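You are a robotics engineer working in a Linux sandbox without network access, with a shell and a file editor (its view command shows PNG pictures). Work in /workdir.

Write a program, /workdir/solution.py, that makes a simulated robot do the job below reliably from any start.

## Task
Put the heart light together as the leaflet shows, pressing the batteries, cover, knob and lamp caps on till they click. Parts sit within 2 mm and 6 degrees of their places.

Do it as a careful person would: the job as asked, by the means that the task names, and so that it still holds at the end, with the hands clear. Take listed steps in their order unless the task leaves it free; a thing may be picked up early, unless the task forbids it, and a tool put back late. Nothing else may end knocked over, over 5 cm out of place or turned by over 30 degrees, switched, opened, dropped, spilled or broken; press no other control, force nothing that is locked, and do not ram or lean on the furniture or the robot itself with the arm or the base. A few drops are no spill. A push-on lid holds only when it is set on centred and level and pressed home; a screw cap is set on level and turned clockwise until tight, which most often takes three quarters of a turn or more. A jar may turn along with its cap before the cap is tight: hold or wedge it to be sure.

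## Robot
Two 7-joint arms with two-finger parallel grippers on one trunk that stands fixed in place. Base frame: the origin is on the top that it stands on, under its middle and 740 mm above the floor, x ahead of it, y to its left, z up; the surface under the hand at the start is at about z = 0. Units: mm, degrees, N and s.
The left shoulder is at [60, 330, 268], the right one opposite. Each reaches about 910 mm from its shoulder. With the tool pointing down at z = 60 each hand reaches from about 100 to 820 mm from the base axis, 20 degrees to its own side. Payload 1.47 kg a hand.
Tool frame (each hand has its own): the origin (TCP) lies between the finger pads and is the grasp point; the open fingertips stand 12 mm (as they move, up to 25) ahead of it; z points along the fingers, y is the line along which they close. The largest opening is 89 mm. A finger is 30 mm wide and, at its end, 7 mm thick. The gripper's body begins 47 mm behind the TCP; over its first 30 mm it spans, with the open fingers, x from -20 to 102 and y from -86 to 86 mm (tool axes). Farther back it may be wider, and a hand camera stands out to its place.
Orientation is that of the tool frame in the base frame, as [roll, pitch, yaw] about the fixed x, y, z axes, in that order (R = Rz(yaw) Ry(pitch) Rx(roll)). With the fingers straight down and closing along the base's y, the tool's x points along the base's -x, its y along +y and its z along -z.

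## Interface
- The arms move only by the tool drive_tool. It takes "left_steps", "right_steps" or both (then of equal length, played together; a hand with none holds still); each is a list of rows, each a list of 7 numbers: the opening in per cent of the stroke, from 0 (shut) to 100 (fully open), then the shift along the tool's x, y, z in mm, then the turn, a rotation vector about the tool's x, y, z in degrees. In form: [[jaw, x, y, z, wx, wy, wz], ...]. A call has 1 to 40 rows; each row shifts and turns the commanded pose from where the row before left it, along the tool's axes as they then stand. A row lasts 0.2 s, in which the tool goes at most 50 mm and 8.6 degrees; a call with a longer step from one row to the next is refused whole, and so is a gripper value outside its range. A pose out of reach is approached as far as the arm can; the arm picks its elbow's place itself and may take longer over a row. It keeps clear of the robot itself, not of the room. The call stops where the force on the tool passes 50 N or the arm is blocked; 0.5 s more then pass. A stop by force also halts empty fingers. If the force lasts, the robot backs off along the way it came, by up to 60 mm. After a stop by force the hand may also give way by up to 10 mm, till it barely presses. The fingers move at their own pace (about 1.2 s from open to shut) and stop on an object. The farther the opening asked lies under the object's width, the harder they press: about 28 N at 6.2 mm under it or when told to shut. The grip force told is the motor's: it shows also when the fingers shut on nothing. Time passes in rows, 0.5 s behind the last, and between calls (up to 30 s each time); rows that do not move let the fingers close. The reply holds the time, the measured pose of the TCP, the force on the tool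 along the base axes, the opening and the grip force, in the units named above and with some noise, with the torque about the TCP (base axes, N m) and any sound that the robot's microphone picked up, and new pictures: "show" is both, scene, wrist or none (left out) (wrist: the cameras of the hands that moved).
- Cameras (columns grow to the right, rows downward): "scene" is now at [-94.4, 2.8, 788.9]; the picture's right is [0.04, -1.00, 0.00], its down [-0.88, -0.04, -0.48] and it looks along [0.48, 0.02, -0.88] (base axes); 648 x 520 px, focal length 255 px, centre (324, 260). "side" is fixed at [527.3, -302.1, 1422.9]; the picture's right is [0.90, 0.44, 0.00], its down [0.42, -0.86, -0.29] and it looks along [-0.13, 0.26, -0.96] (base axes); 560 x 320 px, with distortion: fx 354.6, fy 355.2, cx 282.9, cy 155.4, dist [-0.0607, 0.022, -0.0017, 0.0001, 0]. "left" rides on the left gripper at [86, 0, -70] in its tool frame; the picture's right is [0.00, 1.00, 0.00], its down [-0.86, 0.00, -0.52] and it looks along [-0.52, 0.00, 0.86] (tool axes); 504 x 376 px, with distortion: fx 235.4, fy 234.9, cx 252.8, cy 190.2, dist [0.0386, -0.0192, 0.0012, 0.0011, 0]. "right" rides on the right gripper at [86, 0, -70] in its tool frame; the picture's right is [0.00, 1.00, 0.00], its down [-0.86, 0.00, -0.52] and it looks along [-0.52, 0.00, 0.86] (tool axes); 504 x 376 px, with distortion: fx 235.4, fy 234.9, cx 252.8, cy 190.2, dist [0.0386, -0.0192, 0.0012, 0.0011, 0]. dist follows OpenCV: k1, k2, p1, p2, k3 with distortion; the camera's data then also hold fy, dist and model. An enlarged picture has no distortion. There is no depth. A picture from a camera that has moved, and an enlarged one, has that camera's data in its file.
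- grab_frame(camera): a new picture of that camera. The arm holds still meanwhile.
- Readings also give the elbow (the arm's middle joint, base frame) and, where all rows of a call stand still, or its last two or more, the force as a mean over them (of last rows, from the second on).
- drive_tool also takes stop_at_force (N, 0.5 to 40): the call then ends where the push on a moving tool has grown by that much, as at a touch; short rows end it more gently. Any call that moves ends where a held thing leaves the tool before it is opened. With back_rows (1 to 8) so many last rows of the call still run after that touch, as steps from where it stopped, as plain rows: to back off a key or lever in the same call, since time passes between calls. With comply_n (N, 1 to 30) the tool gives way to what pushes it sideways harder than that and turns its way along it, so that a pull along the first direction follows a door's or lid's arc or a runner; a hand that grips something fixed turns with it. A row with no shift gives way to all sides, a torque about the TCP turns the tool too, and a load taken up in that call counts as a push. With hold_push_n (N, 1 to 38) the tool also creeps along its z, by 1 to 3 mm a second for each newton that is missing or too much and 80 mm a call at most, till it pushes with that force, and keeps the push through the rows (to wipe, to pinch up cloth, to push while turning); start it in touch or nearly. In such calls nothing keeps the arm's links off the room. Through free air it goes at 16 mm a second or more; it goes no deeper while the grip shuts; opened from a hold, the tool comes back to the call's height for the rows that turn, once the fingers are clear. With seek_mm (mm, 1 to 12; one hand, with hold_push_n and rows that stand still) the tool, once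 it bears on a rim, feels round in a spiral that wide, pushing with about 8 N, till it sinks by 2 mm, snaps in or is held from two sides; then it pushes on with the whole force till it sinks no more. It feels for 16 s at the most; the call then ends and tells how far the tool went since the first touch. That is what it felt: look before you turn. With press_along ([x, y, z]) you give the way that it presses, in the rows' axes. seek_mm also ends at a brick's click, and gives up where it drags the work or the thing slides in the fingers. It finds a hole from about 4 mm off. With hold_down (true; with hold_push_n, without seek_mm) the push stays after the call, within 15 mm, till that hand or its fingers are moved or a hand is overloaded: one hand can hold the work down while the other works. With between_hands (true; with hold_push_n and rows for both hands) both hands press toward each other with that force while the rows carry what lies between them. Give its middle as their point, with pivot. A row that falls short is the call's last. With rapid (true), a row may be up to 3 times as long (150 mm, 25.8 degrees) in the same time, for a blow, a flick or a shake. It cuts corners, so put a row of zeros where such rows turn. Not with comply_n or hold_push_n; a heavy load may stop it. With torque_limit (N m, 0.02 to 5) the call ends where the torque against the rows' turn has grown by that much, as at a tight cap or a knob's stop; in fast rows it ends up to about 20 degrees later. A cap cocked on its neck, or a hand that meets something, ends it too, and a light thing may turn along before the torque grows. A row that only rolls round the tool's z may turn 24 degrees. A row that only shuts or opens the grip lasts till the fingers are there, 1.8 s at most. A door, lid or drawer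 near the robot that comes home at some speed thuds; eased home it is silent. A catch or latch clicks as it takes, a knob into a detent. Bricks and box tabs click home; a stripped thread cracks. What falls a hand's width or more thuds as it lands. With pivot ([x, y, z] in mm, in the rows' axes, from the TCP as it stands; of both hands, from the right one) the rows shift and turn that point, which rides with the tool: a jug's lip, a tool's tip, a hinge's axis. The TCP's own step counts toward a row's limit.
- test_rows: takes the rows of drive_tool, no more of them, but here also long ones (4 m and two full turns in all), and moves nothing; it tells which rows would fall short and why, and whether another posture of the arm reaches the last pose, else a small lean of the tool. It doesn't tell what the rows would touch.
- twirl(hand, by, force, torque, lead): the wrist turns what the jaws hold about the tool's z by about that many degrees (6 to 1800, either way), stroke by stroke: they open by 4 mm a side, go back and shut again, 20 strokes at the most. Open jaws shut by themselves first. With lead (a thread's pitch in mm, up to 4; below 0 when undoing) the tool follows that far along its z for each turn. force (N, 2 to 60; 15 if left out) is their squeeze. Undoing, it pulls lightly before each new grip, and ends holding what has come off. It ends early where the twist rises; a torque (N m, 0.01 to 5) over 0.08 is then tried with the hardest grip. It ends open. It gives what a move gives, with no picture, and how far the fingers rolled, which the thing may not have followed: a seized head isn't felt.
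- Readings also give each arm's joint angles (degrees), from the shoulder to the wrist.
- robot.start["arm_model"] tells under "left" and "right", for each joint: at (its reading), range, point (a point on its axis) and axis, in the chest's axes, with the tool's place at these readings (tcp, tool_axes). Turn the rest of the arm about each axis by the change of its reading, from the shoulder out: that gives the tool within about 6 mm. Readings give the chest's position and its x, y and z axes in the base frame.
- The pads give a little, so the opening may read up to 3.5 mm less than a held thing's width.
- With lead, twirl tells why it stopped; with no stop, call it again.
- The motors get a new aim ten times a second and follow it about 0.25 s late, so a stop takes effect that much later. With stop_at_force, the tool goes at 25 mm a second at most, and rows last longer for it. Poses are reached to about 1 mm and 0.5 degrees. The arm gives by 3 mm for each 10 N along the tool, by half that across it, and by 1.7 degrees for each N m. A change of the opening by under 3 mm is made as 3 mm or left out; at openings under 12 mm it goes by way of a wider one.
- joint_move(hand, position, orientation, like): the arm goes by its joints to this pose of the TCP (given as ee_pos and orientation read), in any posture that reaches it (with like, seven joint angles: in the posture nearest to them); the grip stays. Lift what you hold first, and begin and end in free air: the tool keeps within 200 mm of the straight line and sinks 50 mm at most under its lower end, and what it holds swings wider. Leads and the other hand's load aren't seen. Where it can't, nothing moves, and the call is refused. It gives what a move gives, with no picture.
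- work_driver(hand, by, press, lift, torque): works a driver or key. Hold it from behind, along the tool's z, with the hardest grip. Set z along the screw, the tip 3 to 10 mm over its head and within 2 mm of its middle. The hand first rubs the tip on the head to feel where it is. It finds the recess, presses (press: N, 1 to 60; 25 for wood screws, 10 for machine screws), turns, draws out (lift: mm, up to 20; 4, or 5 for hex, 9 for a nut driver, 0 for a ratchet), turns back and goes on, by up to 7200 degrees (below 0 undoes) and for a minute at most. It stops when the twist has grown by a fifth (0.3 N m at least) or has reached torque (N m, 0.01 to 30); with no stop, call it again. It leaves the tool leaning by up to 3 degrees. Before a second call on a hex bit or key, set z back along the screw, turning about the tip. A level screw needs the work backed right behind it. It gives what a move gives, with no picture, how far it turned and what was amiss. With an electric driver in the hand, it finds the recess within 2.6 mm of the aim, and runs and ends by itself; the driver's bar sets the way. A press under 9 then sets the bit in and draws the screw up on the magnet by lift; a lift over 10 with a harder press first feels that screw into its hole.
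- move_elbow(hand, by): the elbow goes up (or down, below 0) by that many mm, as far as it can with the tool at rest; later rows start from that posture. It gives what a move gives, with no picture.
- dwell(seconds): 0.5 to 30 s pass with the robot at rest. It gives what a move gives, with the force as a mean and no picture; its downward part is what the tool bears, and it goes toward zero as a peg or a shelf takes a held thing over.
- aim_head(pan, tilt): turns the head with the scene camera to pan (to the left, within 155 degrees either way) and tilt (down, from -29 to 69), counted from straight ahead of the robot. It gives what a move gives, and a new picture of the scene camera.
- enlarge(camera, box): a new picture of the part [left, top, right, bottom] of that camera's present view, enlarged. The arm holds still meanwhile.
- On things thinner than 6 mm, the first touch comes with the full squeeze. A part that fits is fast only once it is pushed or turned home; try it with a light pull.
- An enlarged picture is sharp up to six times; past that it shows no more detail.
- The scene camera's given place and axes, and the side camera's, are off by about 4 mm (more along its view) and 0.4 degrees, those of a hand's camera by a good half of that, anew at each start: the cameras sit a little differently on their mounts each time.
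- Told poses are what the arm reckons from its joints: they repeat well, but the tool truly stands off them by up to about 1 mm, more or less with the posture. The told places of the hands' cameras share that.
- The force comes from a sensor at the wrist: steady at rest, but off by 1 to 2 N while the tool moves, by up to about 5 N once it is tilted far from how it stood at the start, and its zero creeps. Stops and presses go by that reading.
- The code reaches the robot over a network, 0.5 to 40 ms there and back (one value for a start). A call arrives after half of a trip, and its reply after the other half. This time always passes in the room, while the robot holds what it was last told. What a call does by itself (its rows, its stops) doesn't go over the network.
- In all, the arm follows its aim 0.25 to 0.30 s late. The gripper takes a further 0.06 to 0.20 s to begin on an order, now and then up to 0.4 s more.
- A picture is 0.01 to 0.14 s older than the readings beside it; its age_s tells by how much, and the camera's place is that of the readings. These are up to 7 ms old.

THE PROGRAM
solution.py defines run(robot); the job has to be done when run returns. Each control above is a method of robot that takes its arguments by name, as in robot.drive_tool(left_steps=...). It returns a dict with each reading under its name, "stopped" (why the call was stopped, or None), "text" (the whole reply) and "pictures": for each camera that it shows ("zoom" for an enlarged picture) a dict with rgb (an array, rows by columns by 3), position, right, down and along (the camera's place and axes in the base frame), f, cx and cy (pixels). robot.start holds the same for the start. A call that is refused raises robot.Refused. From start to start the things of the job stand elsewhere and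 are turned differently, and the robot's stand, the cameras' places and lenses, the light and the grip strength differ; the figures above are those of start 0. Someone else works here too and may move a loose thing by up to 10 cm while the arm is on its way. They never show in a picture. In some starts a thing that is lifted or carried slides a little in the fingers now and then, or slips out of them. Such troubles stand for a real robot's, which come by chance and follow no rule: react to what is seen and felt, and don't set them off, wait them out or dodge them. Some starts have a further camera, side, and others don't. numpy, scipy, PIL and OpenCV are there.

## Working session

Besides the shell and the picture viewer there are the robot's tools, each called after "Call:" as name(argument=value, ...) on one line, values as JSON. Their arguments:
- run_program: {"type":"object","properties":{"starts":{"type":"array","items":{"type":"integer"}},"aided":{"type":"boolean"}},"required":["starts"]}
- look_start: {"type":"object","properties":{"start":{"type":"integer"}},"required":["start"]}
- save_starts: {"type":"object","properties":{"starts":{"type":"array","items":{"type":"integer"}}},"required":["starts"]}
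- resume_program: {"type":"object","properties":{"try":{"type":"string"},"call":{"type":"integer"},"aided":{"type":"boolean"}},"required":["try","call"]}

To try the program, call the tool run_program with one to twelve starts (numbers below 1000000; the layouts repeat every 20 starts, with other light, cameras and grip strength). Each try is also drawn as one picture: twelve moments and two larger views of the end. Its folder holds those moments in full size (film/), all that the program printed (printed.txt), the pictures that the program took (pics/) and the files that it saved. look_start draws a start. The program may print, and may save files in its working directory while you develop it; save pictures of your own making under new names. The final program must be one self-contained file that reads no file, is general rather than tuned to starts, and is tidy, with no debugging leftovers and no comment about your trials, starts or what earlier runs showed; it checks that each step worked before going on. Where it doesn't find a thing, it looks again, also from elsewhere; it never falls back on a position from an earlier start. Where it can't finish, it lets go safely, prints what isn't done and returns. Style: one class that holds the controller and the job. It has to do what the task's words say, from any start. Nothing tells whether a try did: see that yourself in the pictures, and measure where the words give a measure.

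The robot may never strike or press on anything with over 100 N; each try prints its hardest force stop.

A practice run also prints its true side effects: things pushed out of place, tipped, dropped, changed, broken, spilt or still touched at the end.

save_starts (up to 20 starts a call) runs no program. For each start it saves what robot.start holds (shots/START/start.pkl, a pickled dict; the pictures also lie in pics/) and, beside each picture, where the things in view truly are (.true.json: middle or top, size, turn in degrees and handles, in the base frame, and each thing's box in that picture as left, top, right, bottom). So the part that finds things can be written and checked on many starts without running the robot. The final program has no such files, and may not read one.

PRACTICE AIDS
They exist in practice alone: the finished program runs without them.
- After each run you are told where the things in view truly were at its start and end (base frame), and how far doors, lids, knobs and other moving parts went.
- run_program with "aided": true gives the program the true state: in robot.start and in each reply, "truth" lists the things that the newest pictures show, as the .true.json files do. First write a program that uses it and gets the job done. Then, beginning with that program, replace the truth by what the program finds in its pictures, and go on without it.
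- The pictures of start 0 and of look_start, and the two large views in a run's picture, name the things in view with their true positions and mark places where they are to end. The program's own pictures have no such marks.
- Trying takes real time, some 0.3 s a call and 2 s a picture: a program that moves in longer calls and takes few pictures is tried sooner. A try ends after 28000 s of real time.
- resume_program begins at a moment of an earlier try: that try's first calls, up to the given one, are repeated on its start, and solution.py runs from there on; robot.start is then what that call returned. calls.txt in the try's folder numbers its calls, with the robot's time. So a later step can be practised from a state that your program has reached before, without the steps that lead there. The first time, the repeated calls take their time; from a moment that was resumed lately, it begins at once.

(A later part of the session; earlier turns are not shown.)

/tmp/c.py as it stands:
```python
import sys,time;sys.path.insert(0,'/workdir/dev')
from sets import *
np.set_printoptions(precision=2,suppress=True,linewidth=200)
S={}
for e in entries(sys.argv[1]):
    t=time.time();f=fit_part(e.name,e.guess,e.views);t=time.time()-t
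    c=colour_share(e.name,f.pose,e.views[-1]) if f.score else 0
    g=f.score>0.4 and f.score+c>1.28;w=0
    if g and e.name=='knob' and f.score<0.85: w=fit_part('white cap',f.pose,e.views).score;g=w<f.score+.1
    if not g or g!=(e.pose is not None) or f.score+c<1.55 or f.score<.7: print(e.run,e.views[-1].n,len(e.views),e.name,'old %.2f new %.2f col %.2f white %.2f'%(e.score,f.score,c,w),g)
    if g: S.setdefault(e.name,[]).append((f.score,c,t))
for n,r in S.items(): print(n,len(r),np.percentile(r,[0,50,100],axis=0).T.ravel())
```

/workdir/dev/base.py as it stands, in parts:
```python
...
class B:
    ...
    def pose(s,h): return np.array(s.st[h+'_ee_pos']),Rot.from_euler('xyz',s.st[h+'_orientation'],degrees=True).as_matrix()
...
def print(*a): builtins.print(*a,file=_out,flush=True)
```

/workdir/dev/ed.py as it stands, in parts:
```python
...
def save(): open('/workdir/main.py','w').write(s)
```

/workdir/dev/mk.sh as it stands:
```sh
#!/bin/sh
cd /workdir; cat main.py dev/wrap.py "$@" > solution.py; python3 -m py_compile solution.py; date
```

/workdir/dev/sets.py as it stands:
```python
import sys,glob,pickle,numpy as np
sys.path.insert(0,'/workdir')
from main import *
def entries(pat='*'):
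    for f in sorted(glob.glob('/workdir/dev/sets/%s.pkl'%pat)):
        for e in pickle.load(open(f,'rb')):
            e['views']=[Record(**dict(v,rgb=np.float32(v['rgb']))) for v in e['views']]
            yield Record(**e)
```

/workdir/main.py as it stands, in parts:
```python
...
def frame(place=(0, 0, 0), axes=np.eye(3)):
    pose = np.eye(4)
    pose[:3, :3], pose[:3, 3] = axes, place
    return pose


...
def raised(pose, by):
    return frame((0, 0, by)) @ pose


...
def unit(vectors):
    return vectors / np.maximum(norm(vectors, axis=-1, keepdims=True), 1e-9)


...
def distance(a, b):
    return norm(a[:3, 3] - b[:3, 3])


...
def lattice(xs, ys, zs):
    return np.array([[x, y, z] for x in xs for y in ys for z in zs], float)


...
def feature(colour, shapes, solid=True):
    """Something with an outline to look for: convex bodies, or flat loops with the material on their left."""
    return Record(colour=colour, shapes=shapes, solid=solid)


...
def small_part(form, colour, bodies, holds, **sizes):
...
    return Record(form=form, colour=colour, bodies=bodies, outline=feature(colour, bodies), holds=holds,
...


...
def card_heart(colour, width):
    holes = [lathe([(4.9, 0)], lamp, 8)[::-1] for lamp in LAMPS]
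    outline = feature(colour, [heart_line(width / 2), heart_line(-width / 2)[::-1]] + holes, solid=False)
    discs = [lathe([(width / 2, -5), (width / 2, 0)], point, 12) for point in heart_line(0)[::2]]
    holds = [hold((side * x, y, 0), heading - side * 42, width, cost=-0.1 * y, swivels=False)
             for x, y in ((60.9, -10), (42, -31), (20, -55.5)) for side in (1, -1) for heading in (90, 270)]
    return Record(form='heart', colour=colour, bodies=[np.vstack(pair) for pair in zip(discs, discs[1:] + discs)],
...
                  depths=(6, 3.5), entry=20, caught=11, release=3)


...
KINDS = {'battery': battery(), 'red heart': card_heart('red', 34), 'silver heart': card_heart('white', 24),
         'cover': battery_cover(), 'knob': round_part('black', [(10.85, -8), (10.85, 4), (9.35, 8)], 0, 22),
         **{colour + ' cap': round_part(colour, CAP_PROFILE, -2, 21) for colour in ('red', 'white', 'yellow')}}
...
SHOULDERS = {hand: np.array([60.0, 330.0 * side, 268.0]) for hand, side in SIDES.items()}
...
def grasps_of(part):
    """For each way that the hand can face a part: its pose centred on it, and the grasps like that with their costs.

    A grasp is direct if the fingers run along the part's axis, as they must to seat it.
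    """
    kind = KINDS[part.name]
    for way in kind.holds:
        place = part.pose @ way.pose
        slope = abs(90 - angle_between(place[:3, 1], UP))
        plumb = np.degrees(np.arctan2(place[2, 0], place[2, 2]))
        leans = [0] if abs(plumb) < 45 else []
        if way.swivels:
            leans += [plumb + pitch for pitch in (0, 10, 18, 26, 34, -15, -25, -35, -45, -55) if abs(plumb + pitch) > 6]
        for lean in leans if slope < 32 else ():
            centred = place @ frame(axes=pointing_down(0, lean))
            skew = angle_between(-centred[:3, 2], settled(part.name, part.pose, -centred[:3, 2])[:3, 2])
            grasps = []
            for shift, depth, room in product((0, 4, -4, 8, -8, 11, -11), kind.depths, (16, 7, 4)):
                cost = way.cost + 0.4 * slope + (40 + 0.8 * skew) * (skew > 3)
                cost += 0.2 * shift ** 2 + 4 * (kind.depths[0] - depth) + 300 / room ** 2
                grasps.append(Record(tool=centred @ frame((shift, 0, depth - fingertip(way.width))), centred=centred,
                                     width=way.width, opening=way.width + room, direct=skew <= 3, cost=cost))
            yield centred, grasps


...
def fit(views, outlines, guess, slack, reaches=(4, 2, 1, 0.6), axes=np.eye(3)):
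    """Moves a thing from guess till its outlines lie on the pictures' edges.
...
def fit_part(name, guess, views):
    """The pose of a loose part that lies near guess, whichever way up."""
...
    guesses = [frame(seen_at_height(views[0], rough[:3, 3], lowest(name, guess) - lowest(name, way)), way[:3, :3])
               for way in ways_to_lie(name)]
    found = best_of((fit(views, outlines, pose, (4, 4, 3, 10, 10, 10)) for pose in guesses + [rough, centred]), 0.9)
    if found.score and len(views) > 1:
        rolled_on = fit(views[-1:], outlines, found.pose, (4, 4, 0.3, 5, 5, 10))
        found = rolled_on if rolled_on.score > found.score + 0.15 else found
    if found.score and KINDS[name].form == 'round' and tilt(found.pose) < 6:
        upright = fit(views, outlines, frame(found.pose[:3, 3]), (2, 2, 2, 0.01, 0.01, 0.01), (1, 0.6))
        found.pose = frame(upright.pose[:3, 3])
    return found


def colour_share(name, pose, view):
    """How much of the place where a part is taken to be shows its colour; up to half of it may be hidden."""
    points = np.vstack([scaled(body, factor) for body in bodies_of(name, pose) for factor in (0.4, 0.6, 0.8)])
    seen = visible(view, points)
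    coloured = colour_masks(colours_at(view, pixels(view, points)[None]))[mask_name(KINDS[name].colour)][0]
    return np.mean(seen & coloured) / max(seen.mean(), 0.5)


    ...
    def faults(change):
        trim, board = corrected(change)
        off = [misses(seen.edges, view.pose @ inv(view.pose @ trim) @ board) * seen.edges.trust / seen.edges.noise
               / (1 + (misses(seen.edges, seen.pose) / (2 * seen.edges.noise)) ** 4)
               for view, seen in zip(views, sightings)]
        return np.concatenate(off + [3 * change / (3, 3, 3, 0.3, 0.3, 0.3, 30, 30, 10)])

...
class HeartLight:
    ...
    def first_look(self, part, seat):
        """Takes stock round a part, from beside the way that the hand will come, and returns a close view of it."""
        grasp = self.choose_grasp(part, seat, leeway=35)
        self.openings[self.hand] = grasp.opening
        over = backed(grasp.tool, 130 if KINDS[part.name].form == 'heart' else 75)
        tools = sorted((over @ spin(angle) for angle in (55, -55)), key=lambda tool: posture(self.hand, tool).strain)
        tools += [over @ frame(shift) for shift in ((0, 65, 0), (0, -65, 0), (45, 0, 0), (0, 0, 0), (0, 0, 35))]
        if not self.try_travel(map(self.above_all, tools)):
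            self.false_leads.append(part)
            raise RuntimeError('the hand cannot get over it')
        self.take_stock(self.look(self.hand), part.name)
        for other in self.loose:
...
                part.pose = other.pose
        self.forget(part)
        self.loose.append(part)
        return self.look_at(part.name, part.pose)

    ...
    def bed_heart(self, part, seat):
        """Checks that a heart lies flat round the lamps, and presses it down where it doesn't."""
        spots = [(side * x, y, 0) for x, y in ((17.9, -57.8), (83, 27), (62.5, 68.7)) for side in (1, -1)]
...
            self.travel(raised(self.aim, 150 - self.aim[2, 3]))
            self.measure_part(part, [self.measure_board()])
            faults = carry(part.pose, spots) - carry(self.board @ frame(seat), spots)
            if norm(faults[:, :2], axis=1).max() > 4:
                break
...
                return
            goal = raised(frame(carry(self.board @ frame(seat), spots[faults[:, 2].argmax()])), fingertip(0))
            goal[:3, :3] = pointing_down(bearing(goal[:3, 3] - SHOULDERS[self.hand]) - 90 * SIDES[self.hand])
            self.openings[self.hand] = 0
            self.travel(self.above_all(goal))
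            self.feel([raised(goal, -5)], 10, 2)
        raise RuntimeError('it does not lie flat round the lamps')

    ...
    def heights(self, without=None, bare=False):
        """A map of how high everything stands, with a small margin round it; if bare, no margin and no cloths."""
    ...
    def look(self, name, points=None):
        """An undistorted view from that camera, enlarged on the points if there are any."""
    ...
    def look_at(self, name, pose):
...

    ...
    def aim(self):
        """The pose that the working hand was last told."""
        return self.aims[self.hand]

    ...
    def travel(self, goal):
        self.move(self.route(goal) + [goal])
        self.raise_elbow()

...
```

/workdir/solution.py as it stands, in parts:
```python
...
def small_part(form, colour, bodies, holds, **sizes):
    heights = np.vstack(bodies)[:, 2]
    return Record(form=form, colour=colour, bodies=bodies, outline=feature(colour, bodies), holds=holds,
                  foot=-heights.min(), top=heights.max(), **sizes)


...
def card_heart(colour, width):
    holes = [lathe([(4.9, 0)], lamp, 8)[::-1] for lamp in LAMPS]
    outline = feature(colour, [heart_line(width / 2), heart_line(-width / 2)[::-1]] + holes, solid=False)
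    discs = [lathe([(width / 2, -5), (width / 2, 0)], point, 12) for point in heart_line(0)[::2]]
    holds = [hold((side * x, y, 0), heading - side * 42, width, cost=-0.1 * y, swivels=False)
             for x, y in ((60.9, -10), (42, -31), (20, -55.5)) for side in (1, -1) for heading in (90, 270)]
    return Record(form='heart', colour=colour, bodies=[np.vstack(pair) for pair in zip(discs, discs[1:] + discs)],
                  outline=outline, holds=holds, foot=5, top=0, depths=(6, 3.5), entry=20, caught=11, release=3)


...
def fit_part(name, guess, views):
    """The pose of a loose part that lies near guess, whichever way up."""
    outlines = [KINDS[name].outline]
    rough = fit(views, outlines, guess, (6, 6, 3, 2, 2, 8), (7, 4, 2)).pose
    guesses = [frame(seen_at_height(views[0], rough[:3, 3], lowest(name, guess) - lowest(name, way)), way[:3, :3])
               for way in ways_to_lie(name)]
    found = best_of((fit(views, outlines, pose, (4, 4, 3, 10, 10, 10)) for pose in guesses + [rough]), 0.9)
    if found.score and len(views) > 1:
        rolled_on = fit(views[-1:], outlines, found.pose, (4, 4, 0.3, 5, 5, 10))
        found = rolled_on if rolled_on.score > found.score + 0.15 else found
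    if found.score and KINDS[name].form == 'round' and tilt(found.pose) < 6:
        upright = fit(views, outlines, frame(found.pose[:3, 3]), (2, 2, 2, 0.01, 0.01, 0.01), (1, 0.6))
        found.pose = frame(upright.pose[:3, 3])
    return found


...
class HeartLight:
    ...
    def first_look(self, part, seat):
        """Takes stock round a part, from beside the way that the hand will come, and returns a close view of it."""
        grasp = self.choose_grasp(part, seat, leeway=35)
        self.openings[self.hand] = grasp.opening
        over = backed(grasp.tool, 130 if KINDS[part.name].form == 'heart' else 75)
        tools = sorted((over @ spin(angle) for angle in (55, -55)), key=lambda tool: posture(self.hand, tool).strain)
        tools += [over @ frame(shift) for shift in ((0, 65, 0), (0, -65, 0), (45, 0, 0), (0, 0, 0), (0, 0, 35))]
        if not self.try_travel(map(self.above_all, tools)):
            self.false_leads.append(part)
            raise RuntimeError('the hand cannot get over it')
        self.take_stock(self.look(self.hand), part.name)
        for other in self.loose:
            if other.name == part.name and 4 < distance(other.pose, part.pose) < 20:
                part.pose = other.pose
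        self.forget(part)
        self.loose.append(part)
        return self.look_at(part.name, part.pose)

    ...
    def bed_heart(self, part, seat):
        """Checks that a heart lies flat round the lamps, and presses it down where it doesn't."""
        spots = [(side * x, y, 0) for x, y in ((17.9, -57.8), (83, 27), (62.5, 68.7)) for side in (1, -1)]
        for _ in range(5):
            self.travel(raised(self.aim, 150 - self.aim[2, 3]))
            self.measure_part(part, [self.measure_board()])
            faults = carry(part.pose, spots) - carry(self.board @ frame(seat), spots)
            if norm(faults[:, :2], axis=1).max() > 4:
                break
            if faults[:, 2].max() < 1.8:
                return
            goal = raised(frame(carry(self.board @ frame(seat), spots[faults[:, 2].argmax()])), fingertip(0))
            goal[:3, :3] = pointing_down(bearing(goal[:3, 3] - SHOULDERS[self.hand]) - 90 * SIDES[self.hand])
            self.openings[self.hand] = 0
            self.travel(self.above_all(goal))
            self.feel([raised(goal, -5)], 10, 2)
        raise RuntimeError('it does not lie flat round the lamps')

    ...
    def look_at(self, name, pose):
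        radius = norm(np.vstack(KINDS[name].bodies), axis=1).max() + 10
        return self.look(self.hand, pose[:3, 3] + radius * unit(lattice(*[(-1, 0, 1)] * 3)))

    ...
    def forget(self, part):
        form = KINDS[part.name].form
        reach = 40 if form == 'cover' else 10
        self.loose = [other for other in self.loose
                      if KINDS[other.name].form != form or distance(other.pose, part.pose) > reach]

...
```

```bash
cd /workdir && cat > e_tmp.py <<'EOF'
from dev.ed import *
rep('''    heights = np.vstack(bodies)[:, 2]
    return Record(form=form, colour=colour, bodies=bodies, outline=feature(colour, bodies), holds=holds,
                  foot=-heights.min(), top=heights.max(), **sizes)''','''    corners = np.vstack(bodies)
    return Record(form=form, colour=colour, bodies=bodies, outline=feature(colour, bodies), holds=holds,
                  foot=-corners[:, 2].min(), top=corners[:, 2].max(), radius=norm(corners, axis=1).max(), **sizes)''')
rep('''                  outline=outline, holds=holds, foot=5, top=0, depths=(6, 3.5), entry=20, caught=11, release=3)''',
    '''                  outline=outline, holds=holds, foot=5, top=0, radius=95 + width / 2,
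                  depths=(6, 3.5), entry=20, caught=11, release=3)''')
rep('''        radius = norm(np.vstack(KINDS[name].bodies), axis=1).max() + 10
        return self.look(self.hand, pose[:3, 3] + radius * unit(lattice(*[(-1, 0, 1)] * 3)))''',
    '''        return self.look(self.hand, pose[:3, 3] + (KINDS[name].radius + 10) * unit(lattice(*[(-1, 0, 1)] * 3)))''')
rep('''if other.name == part.name and 4 < distance(other.pose, part.pose) < 20:''','''if other.name == part.name and 4 < distance(other.pose, part.pose) < 1.4 * KINDS[part.name].radius:''')
rep('''    outlines = [KINDS[name].outline]
    rough = fit(views, outlines, guess, (6, 6, 3, 2, 2, 8), (7, 4, 2)).pose
''','''    outlines, step = [KINDS[name].outline], min(0.2 * KINDS[name].radius, 8)
    centred = max((frame(step * shift) @ guess for shift in lattice(range(-3, 4), range(-3, 4), (0,))),
                  key=lambda pose: colour_share(name, pose, views[-1]) - 0.05 * distance(pose, guess) / step)
    rough = fit(views, outlines, centred, (6, 6, 3, 2, 2, 8), (7, 4, 2)).pose
''')
rep('''for pose in guesses + [rough]), 0.9)''','''for pose in guesses + [rough, centred]), 0.9)''')
rep('''        form = KINDS[part.name].form
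        reach = 40 if form == 'cover' else 10
        self.loose = [other for other in self.loose
                      if KINDS[other.name].form != form or distance(other.pose, part.pose) > reach]''','''        kind = KINDS[part.name]
        reach = kind.radius if kind.form == 'cover' else 10
        self.loose = [other for other in self.loose
                      if KINDS[other.name].form != kind.form or distance(other.pose, part.pose) > reach]''')
rep('''        for _ in range(5):
            self.travel(raised(self.aim, 150 - self.aim[2, 3]))''','''        for allowance in (1.5, 2.2, 2.8, 3.2, 3.2):
            self.travel(raised(self.aim, 150 - self.aim[2, 3]))''')
rep('''if faults[:, 2].max() < 1.8:''','''if faults[:, 2].max() < allowance:''')
save()
EOF
python3 e_tmp.py; awk 'length>120{print FILENAME": "FNR}' main.py; python3 /tmp/c.py '1[26].*' | cut -c1-150; cat > /tmp/q.py <<'EOF'
import sys,re,glob;sys.path.insert(0,'/workdir')
from main import *
R=[]
for d in glob.glob('/workdir/runs/016_*'):
    for l in open(d+'/out.txt'):
        m=re.match(r'\s+#\d+ [\d.]+ \w+ (\w) .*?\[([^\]]*)\] \[([^\]]*)\].* q \[([^\]]*)\]',l)
        if m:
            h={'l':'left','r':'right'}[m[1]];t=frame(eval(m[2]),Rotation.from_euler('xyz',eval(m[3]),degrees=True).as_matrix());q=eval(m[4])
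            a=t[:3,2];f=t[:3,3]-247*a-SHOULDERS[h];R.append((norm(f-76*unit(f-a*(f@a))),q[3]))
R=np.array(R)
for s in list(range(130,240,10))+list(range(540,660,20)):
    k=(R[:,0]>=s)&(R[:,0]<s+(10 if s<300 else 20))
    if k.any(): print(s,k.sum(),R[k,1].min(),R[k,1].max(),end=' | ')
EOF
python3 /tmp/q.py
```

```text
12.0 374 1 white cap old 0.00 new 0.37 col 0.20 white 0.00 False
12.0 412 1 white cap old 0.00 new 0.38 col 0.12 white 0.00 False
12.0 423 1 white cap old 0.00 new 0.32 col 0.95 white 0.00 False
12.10 318 1 white cap old 0.00 new 0.35 col 0.20 white 0.00 False
12.10 380 1 white cap old 0.00 new 0.22 col 0.24 white 0.00 False
12.10 390 1 white cap old 0.00 new 0.31 col 0.08 white 0.00 False
12.10 400 1 white cap old 0.00 new 0.29 col 0.20 white 0.00 False
12.2 387 1 white cap old 0.00 new 0.22 col 0.22 white 0.00 False
12.2 444 1 white cap old 0.00 new 0.25 col 0.38 white 0.00 False
12.5 163 1 knob old 0.00 new 0.30 col 0.63 white 0.00 False
12.5 202 2 red cap old 0.00 new 0.49 col 0.00 white 0.00 False
12.5 293 1 white cap old 0.00 new 0.35 col 0.20 white 0.00 False
12.6 31 1 battery old 0.00 new 0.94 col 0.83 white 0.00 True
12.6 379 1 white cap old 0.00 new 0.30 col 0.17 white 0.00 False
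12.6 414 1 white cap old 0.00 new 0.35 col 0.20 white 0.00 False
12.6 423 1 white cap old 0.00 new 0.31 col 0.04 white 0.00 False
12.6 600 1 white cap old 0.00 new 0.34 col 0.21 white 0.00 False
12.6 609 1 white cap old 0.00 new 0.37 col 0.20 white 0.00 False
12.6 727 1 white cap old 0.00 new 0.37 col 0.05 white 0.00 False
12.6 742 1 white cap old 0.00 new 0.17 col 0.19 white 0.00 False
12.7 356 1 white cap old 0.00 new 0.38 col 0.20 white 0.00 False
12.7 365 1 white cap old 0.00 new 0.35 col 0.53 white 0.00 False
12.7 492 1 white cap old 0.00 new 0.36 col 0.14 white 0.00 False
12.7 501 1 white cap old 0.00 new 0.40 col 0.20 white 0.00 False
12.7 510 1 white cap old 0.43 new 0.42 col 0.20 white 0.00 False
12.7 513 2 white cap old 0.00 new 0.28 col 0.14 white 0.00 False
12.7 531 1 white cap old 0.00 new 0.36 col 0.27 white 0.00 False
12.7 556 1 white cap old 0.00 new 0.27 col 0.44 white 0.00 False
12.7 565 1 white cap old 0.00 new 0.34 col 0.20 white 0.00 False
12.7 574 1 white cap old 0.00 new 0.32 col 0.20 white 0.00 False
12.8 162 1 red heart old 0.00 new 0.27 col 0.84 white 0.00 False
12.8 352 1 white cap old 0.00 new 0.20 col 1.00 white 0.00 False
12.8 419 1 white cap old 0.00 new 0.26 col 0.24 white 0.00 False
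12.9 148 1 silver heart old 0.65 new 0.65 col 1.00 white 0.00 True
12.9 202 1 knob old 0.57 new 0.55 col 0.88 white 0.45 True
12.9 211 1 knob old 0.57 new 0.55 col 0.90 white 0.53 True
12.9 239 1 knob old 0.00 new 0.40 col 0.42 white 0.00 False
12.9 257 1 knob old 0.00 new 0.47 col 0.73 white 0.00 False
12.9 266 1 knob old 0.49 new 0.42 col 0.51 white 0.00 False
12.9 269 2 knob old 0.00 new 0.43 col 0.19 white 0.00 False
12.9 287 1 knob old 0.53 new 0.51 col 0.57 white 0.00 False
12.9 290 2 knob old 0.00 new 0.36 col 0.29 white 0.00 False
12.9 299 1 knob old 0.45 new 0.43 col 0.70 white 0.00 False
12.9 304 2 knob old 0.45 new 0.42 col 0.52 white 0.00 False
12.9 307 3 knob old 0.00 new 0.35 col 0.76 white 0.00 False
12.9 347 1 knob old 0.51 new 0.50 col 0.56 white 0.00 False
12.9 350 2 knob old 0.00 new 0.39 col 0.33 white 0.00 False
12.9 376 1 knob old 0.64 new 0.65 col 0.99 white 0.88 False
16.13 202 2 knob old 0.00 new 0.74 col 1.00 white 0.94 False
16.14 205 1 cover old 0.00 new 0.44 col 1.00 white 0.00 True
16.14 246 2 knob old 0.00 new 0.48 col 0.00 white 0.00 False
16.14 403 1 white cap old 0.00 new 0.27 col 0.28 white 0.00 False
16.16 203 2 knob old 0.00 new 0.56 col 0.00 white 0.00 False
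16.17 152 1 silver heart old 0.68 new 0.68 col 1.00 white 0.00 True
16.17 160 1 silver heart old 0.68 new 0.68 col 1.00 white 0.00 True
16.17 198 1 silver heart old 0.70 new 0.70 col 1.00 white 0.00 True
16.17 206 1 silver heart old 0.70 new 0.70 col 1.00 white 0.00 True
16.17 280 1 knob old 0.00 new 0.36 col 0.85 white 0.00 False
16.17 296 1 knob old 0.00 new 0.68 col 0.99 white 0.89 False
16.17 516 2 white cap old 0.00 new 0.51 col 0.00 white 0.00 False
16.19 662 1 yellow cap old 0.00 new 0.22 col 0.82 white 0.00 False
16.9 145 1 silver heart old 0.69 new 0.69 col 1.00 white 0.00 True
battery 139 [0.85 0.95 1.   0.76 0.95 1.   0.03 0.05 0.09]
red heart 80 [0.78 0.9  0.98 0.82 0.97 0.99 0.15 0.22 0.36]
silver heart 77 [0.65 0.89 0.98 0.95 0.97 1.   0.13 0.21 0.31]
cover 44 [0.44 0.99 1.   0.88 1.   1.   0.04 0.15 1.8 ]
knob 51 [0.55 0.93 0.99 0.8  0.9  1.   0.03 0.06 0.42]
red cap 123 [0.79 0.96 1.   0.74 0.96 1.   0.03 0.06 0.56]
white cap 239 [0.76 0.97 1.   0.89 1.   1.   0.03 0.06 0.57]
yellow cap 202 [0.8  0.96 1.   0.76 0.97 1.   0.03 0.06 0.53]
130 48 174.0 181.0 | 140 69 175.0 179.0 | 150 51 174.0 177.0 | 160 98 167.0 175.0 | 170 115 165.0 174.0 | 180 87 164.0 172.0 | 190 82 163.0 170.0 | 200 94 162.0 168.0 | 210 38 159.0 166.0 | 220 68 158.0 164.0 | 230 56 154.0 161.0 | 540 26 84.0 90.0 | 560 41 73.0 83.0 | 580 49 64.0 76.0 | 600 46 55.0 65.0 | 620 31 49.0 56.0 | 
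```

```bash
cd /workdir && rm -rf dev/sets/15.* && df -h . | tail -1; du -sh runs; sh dev/mk.sh
```

```text
/dev/vda        252G  4.5G   77G   6% /
2.1G	runs
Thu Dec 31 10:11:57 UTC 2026
```

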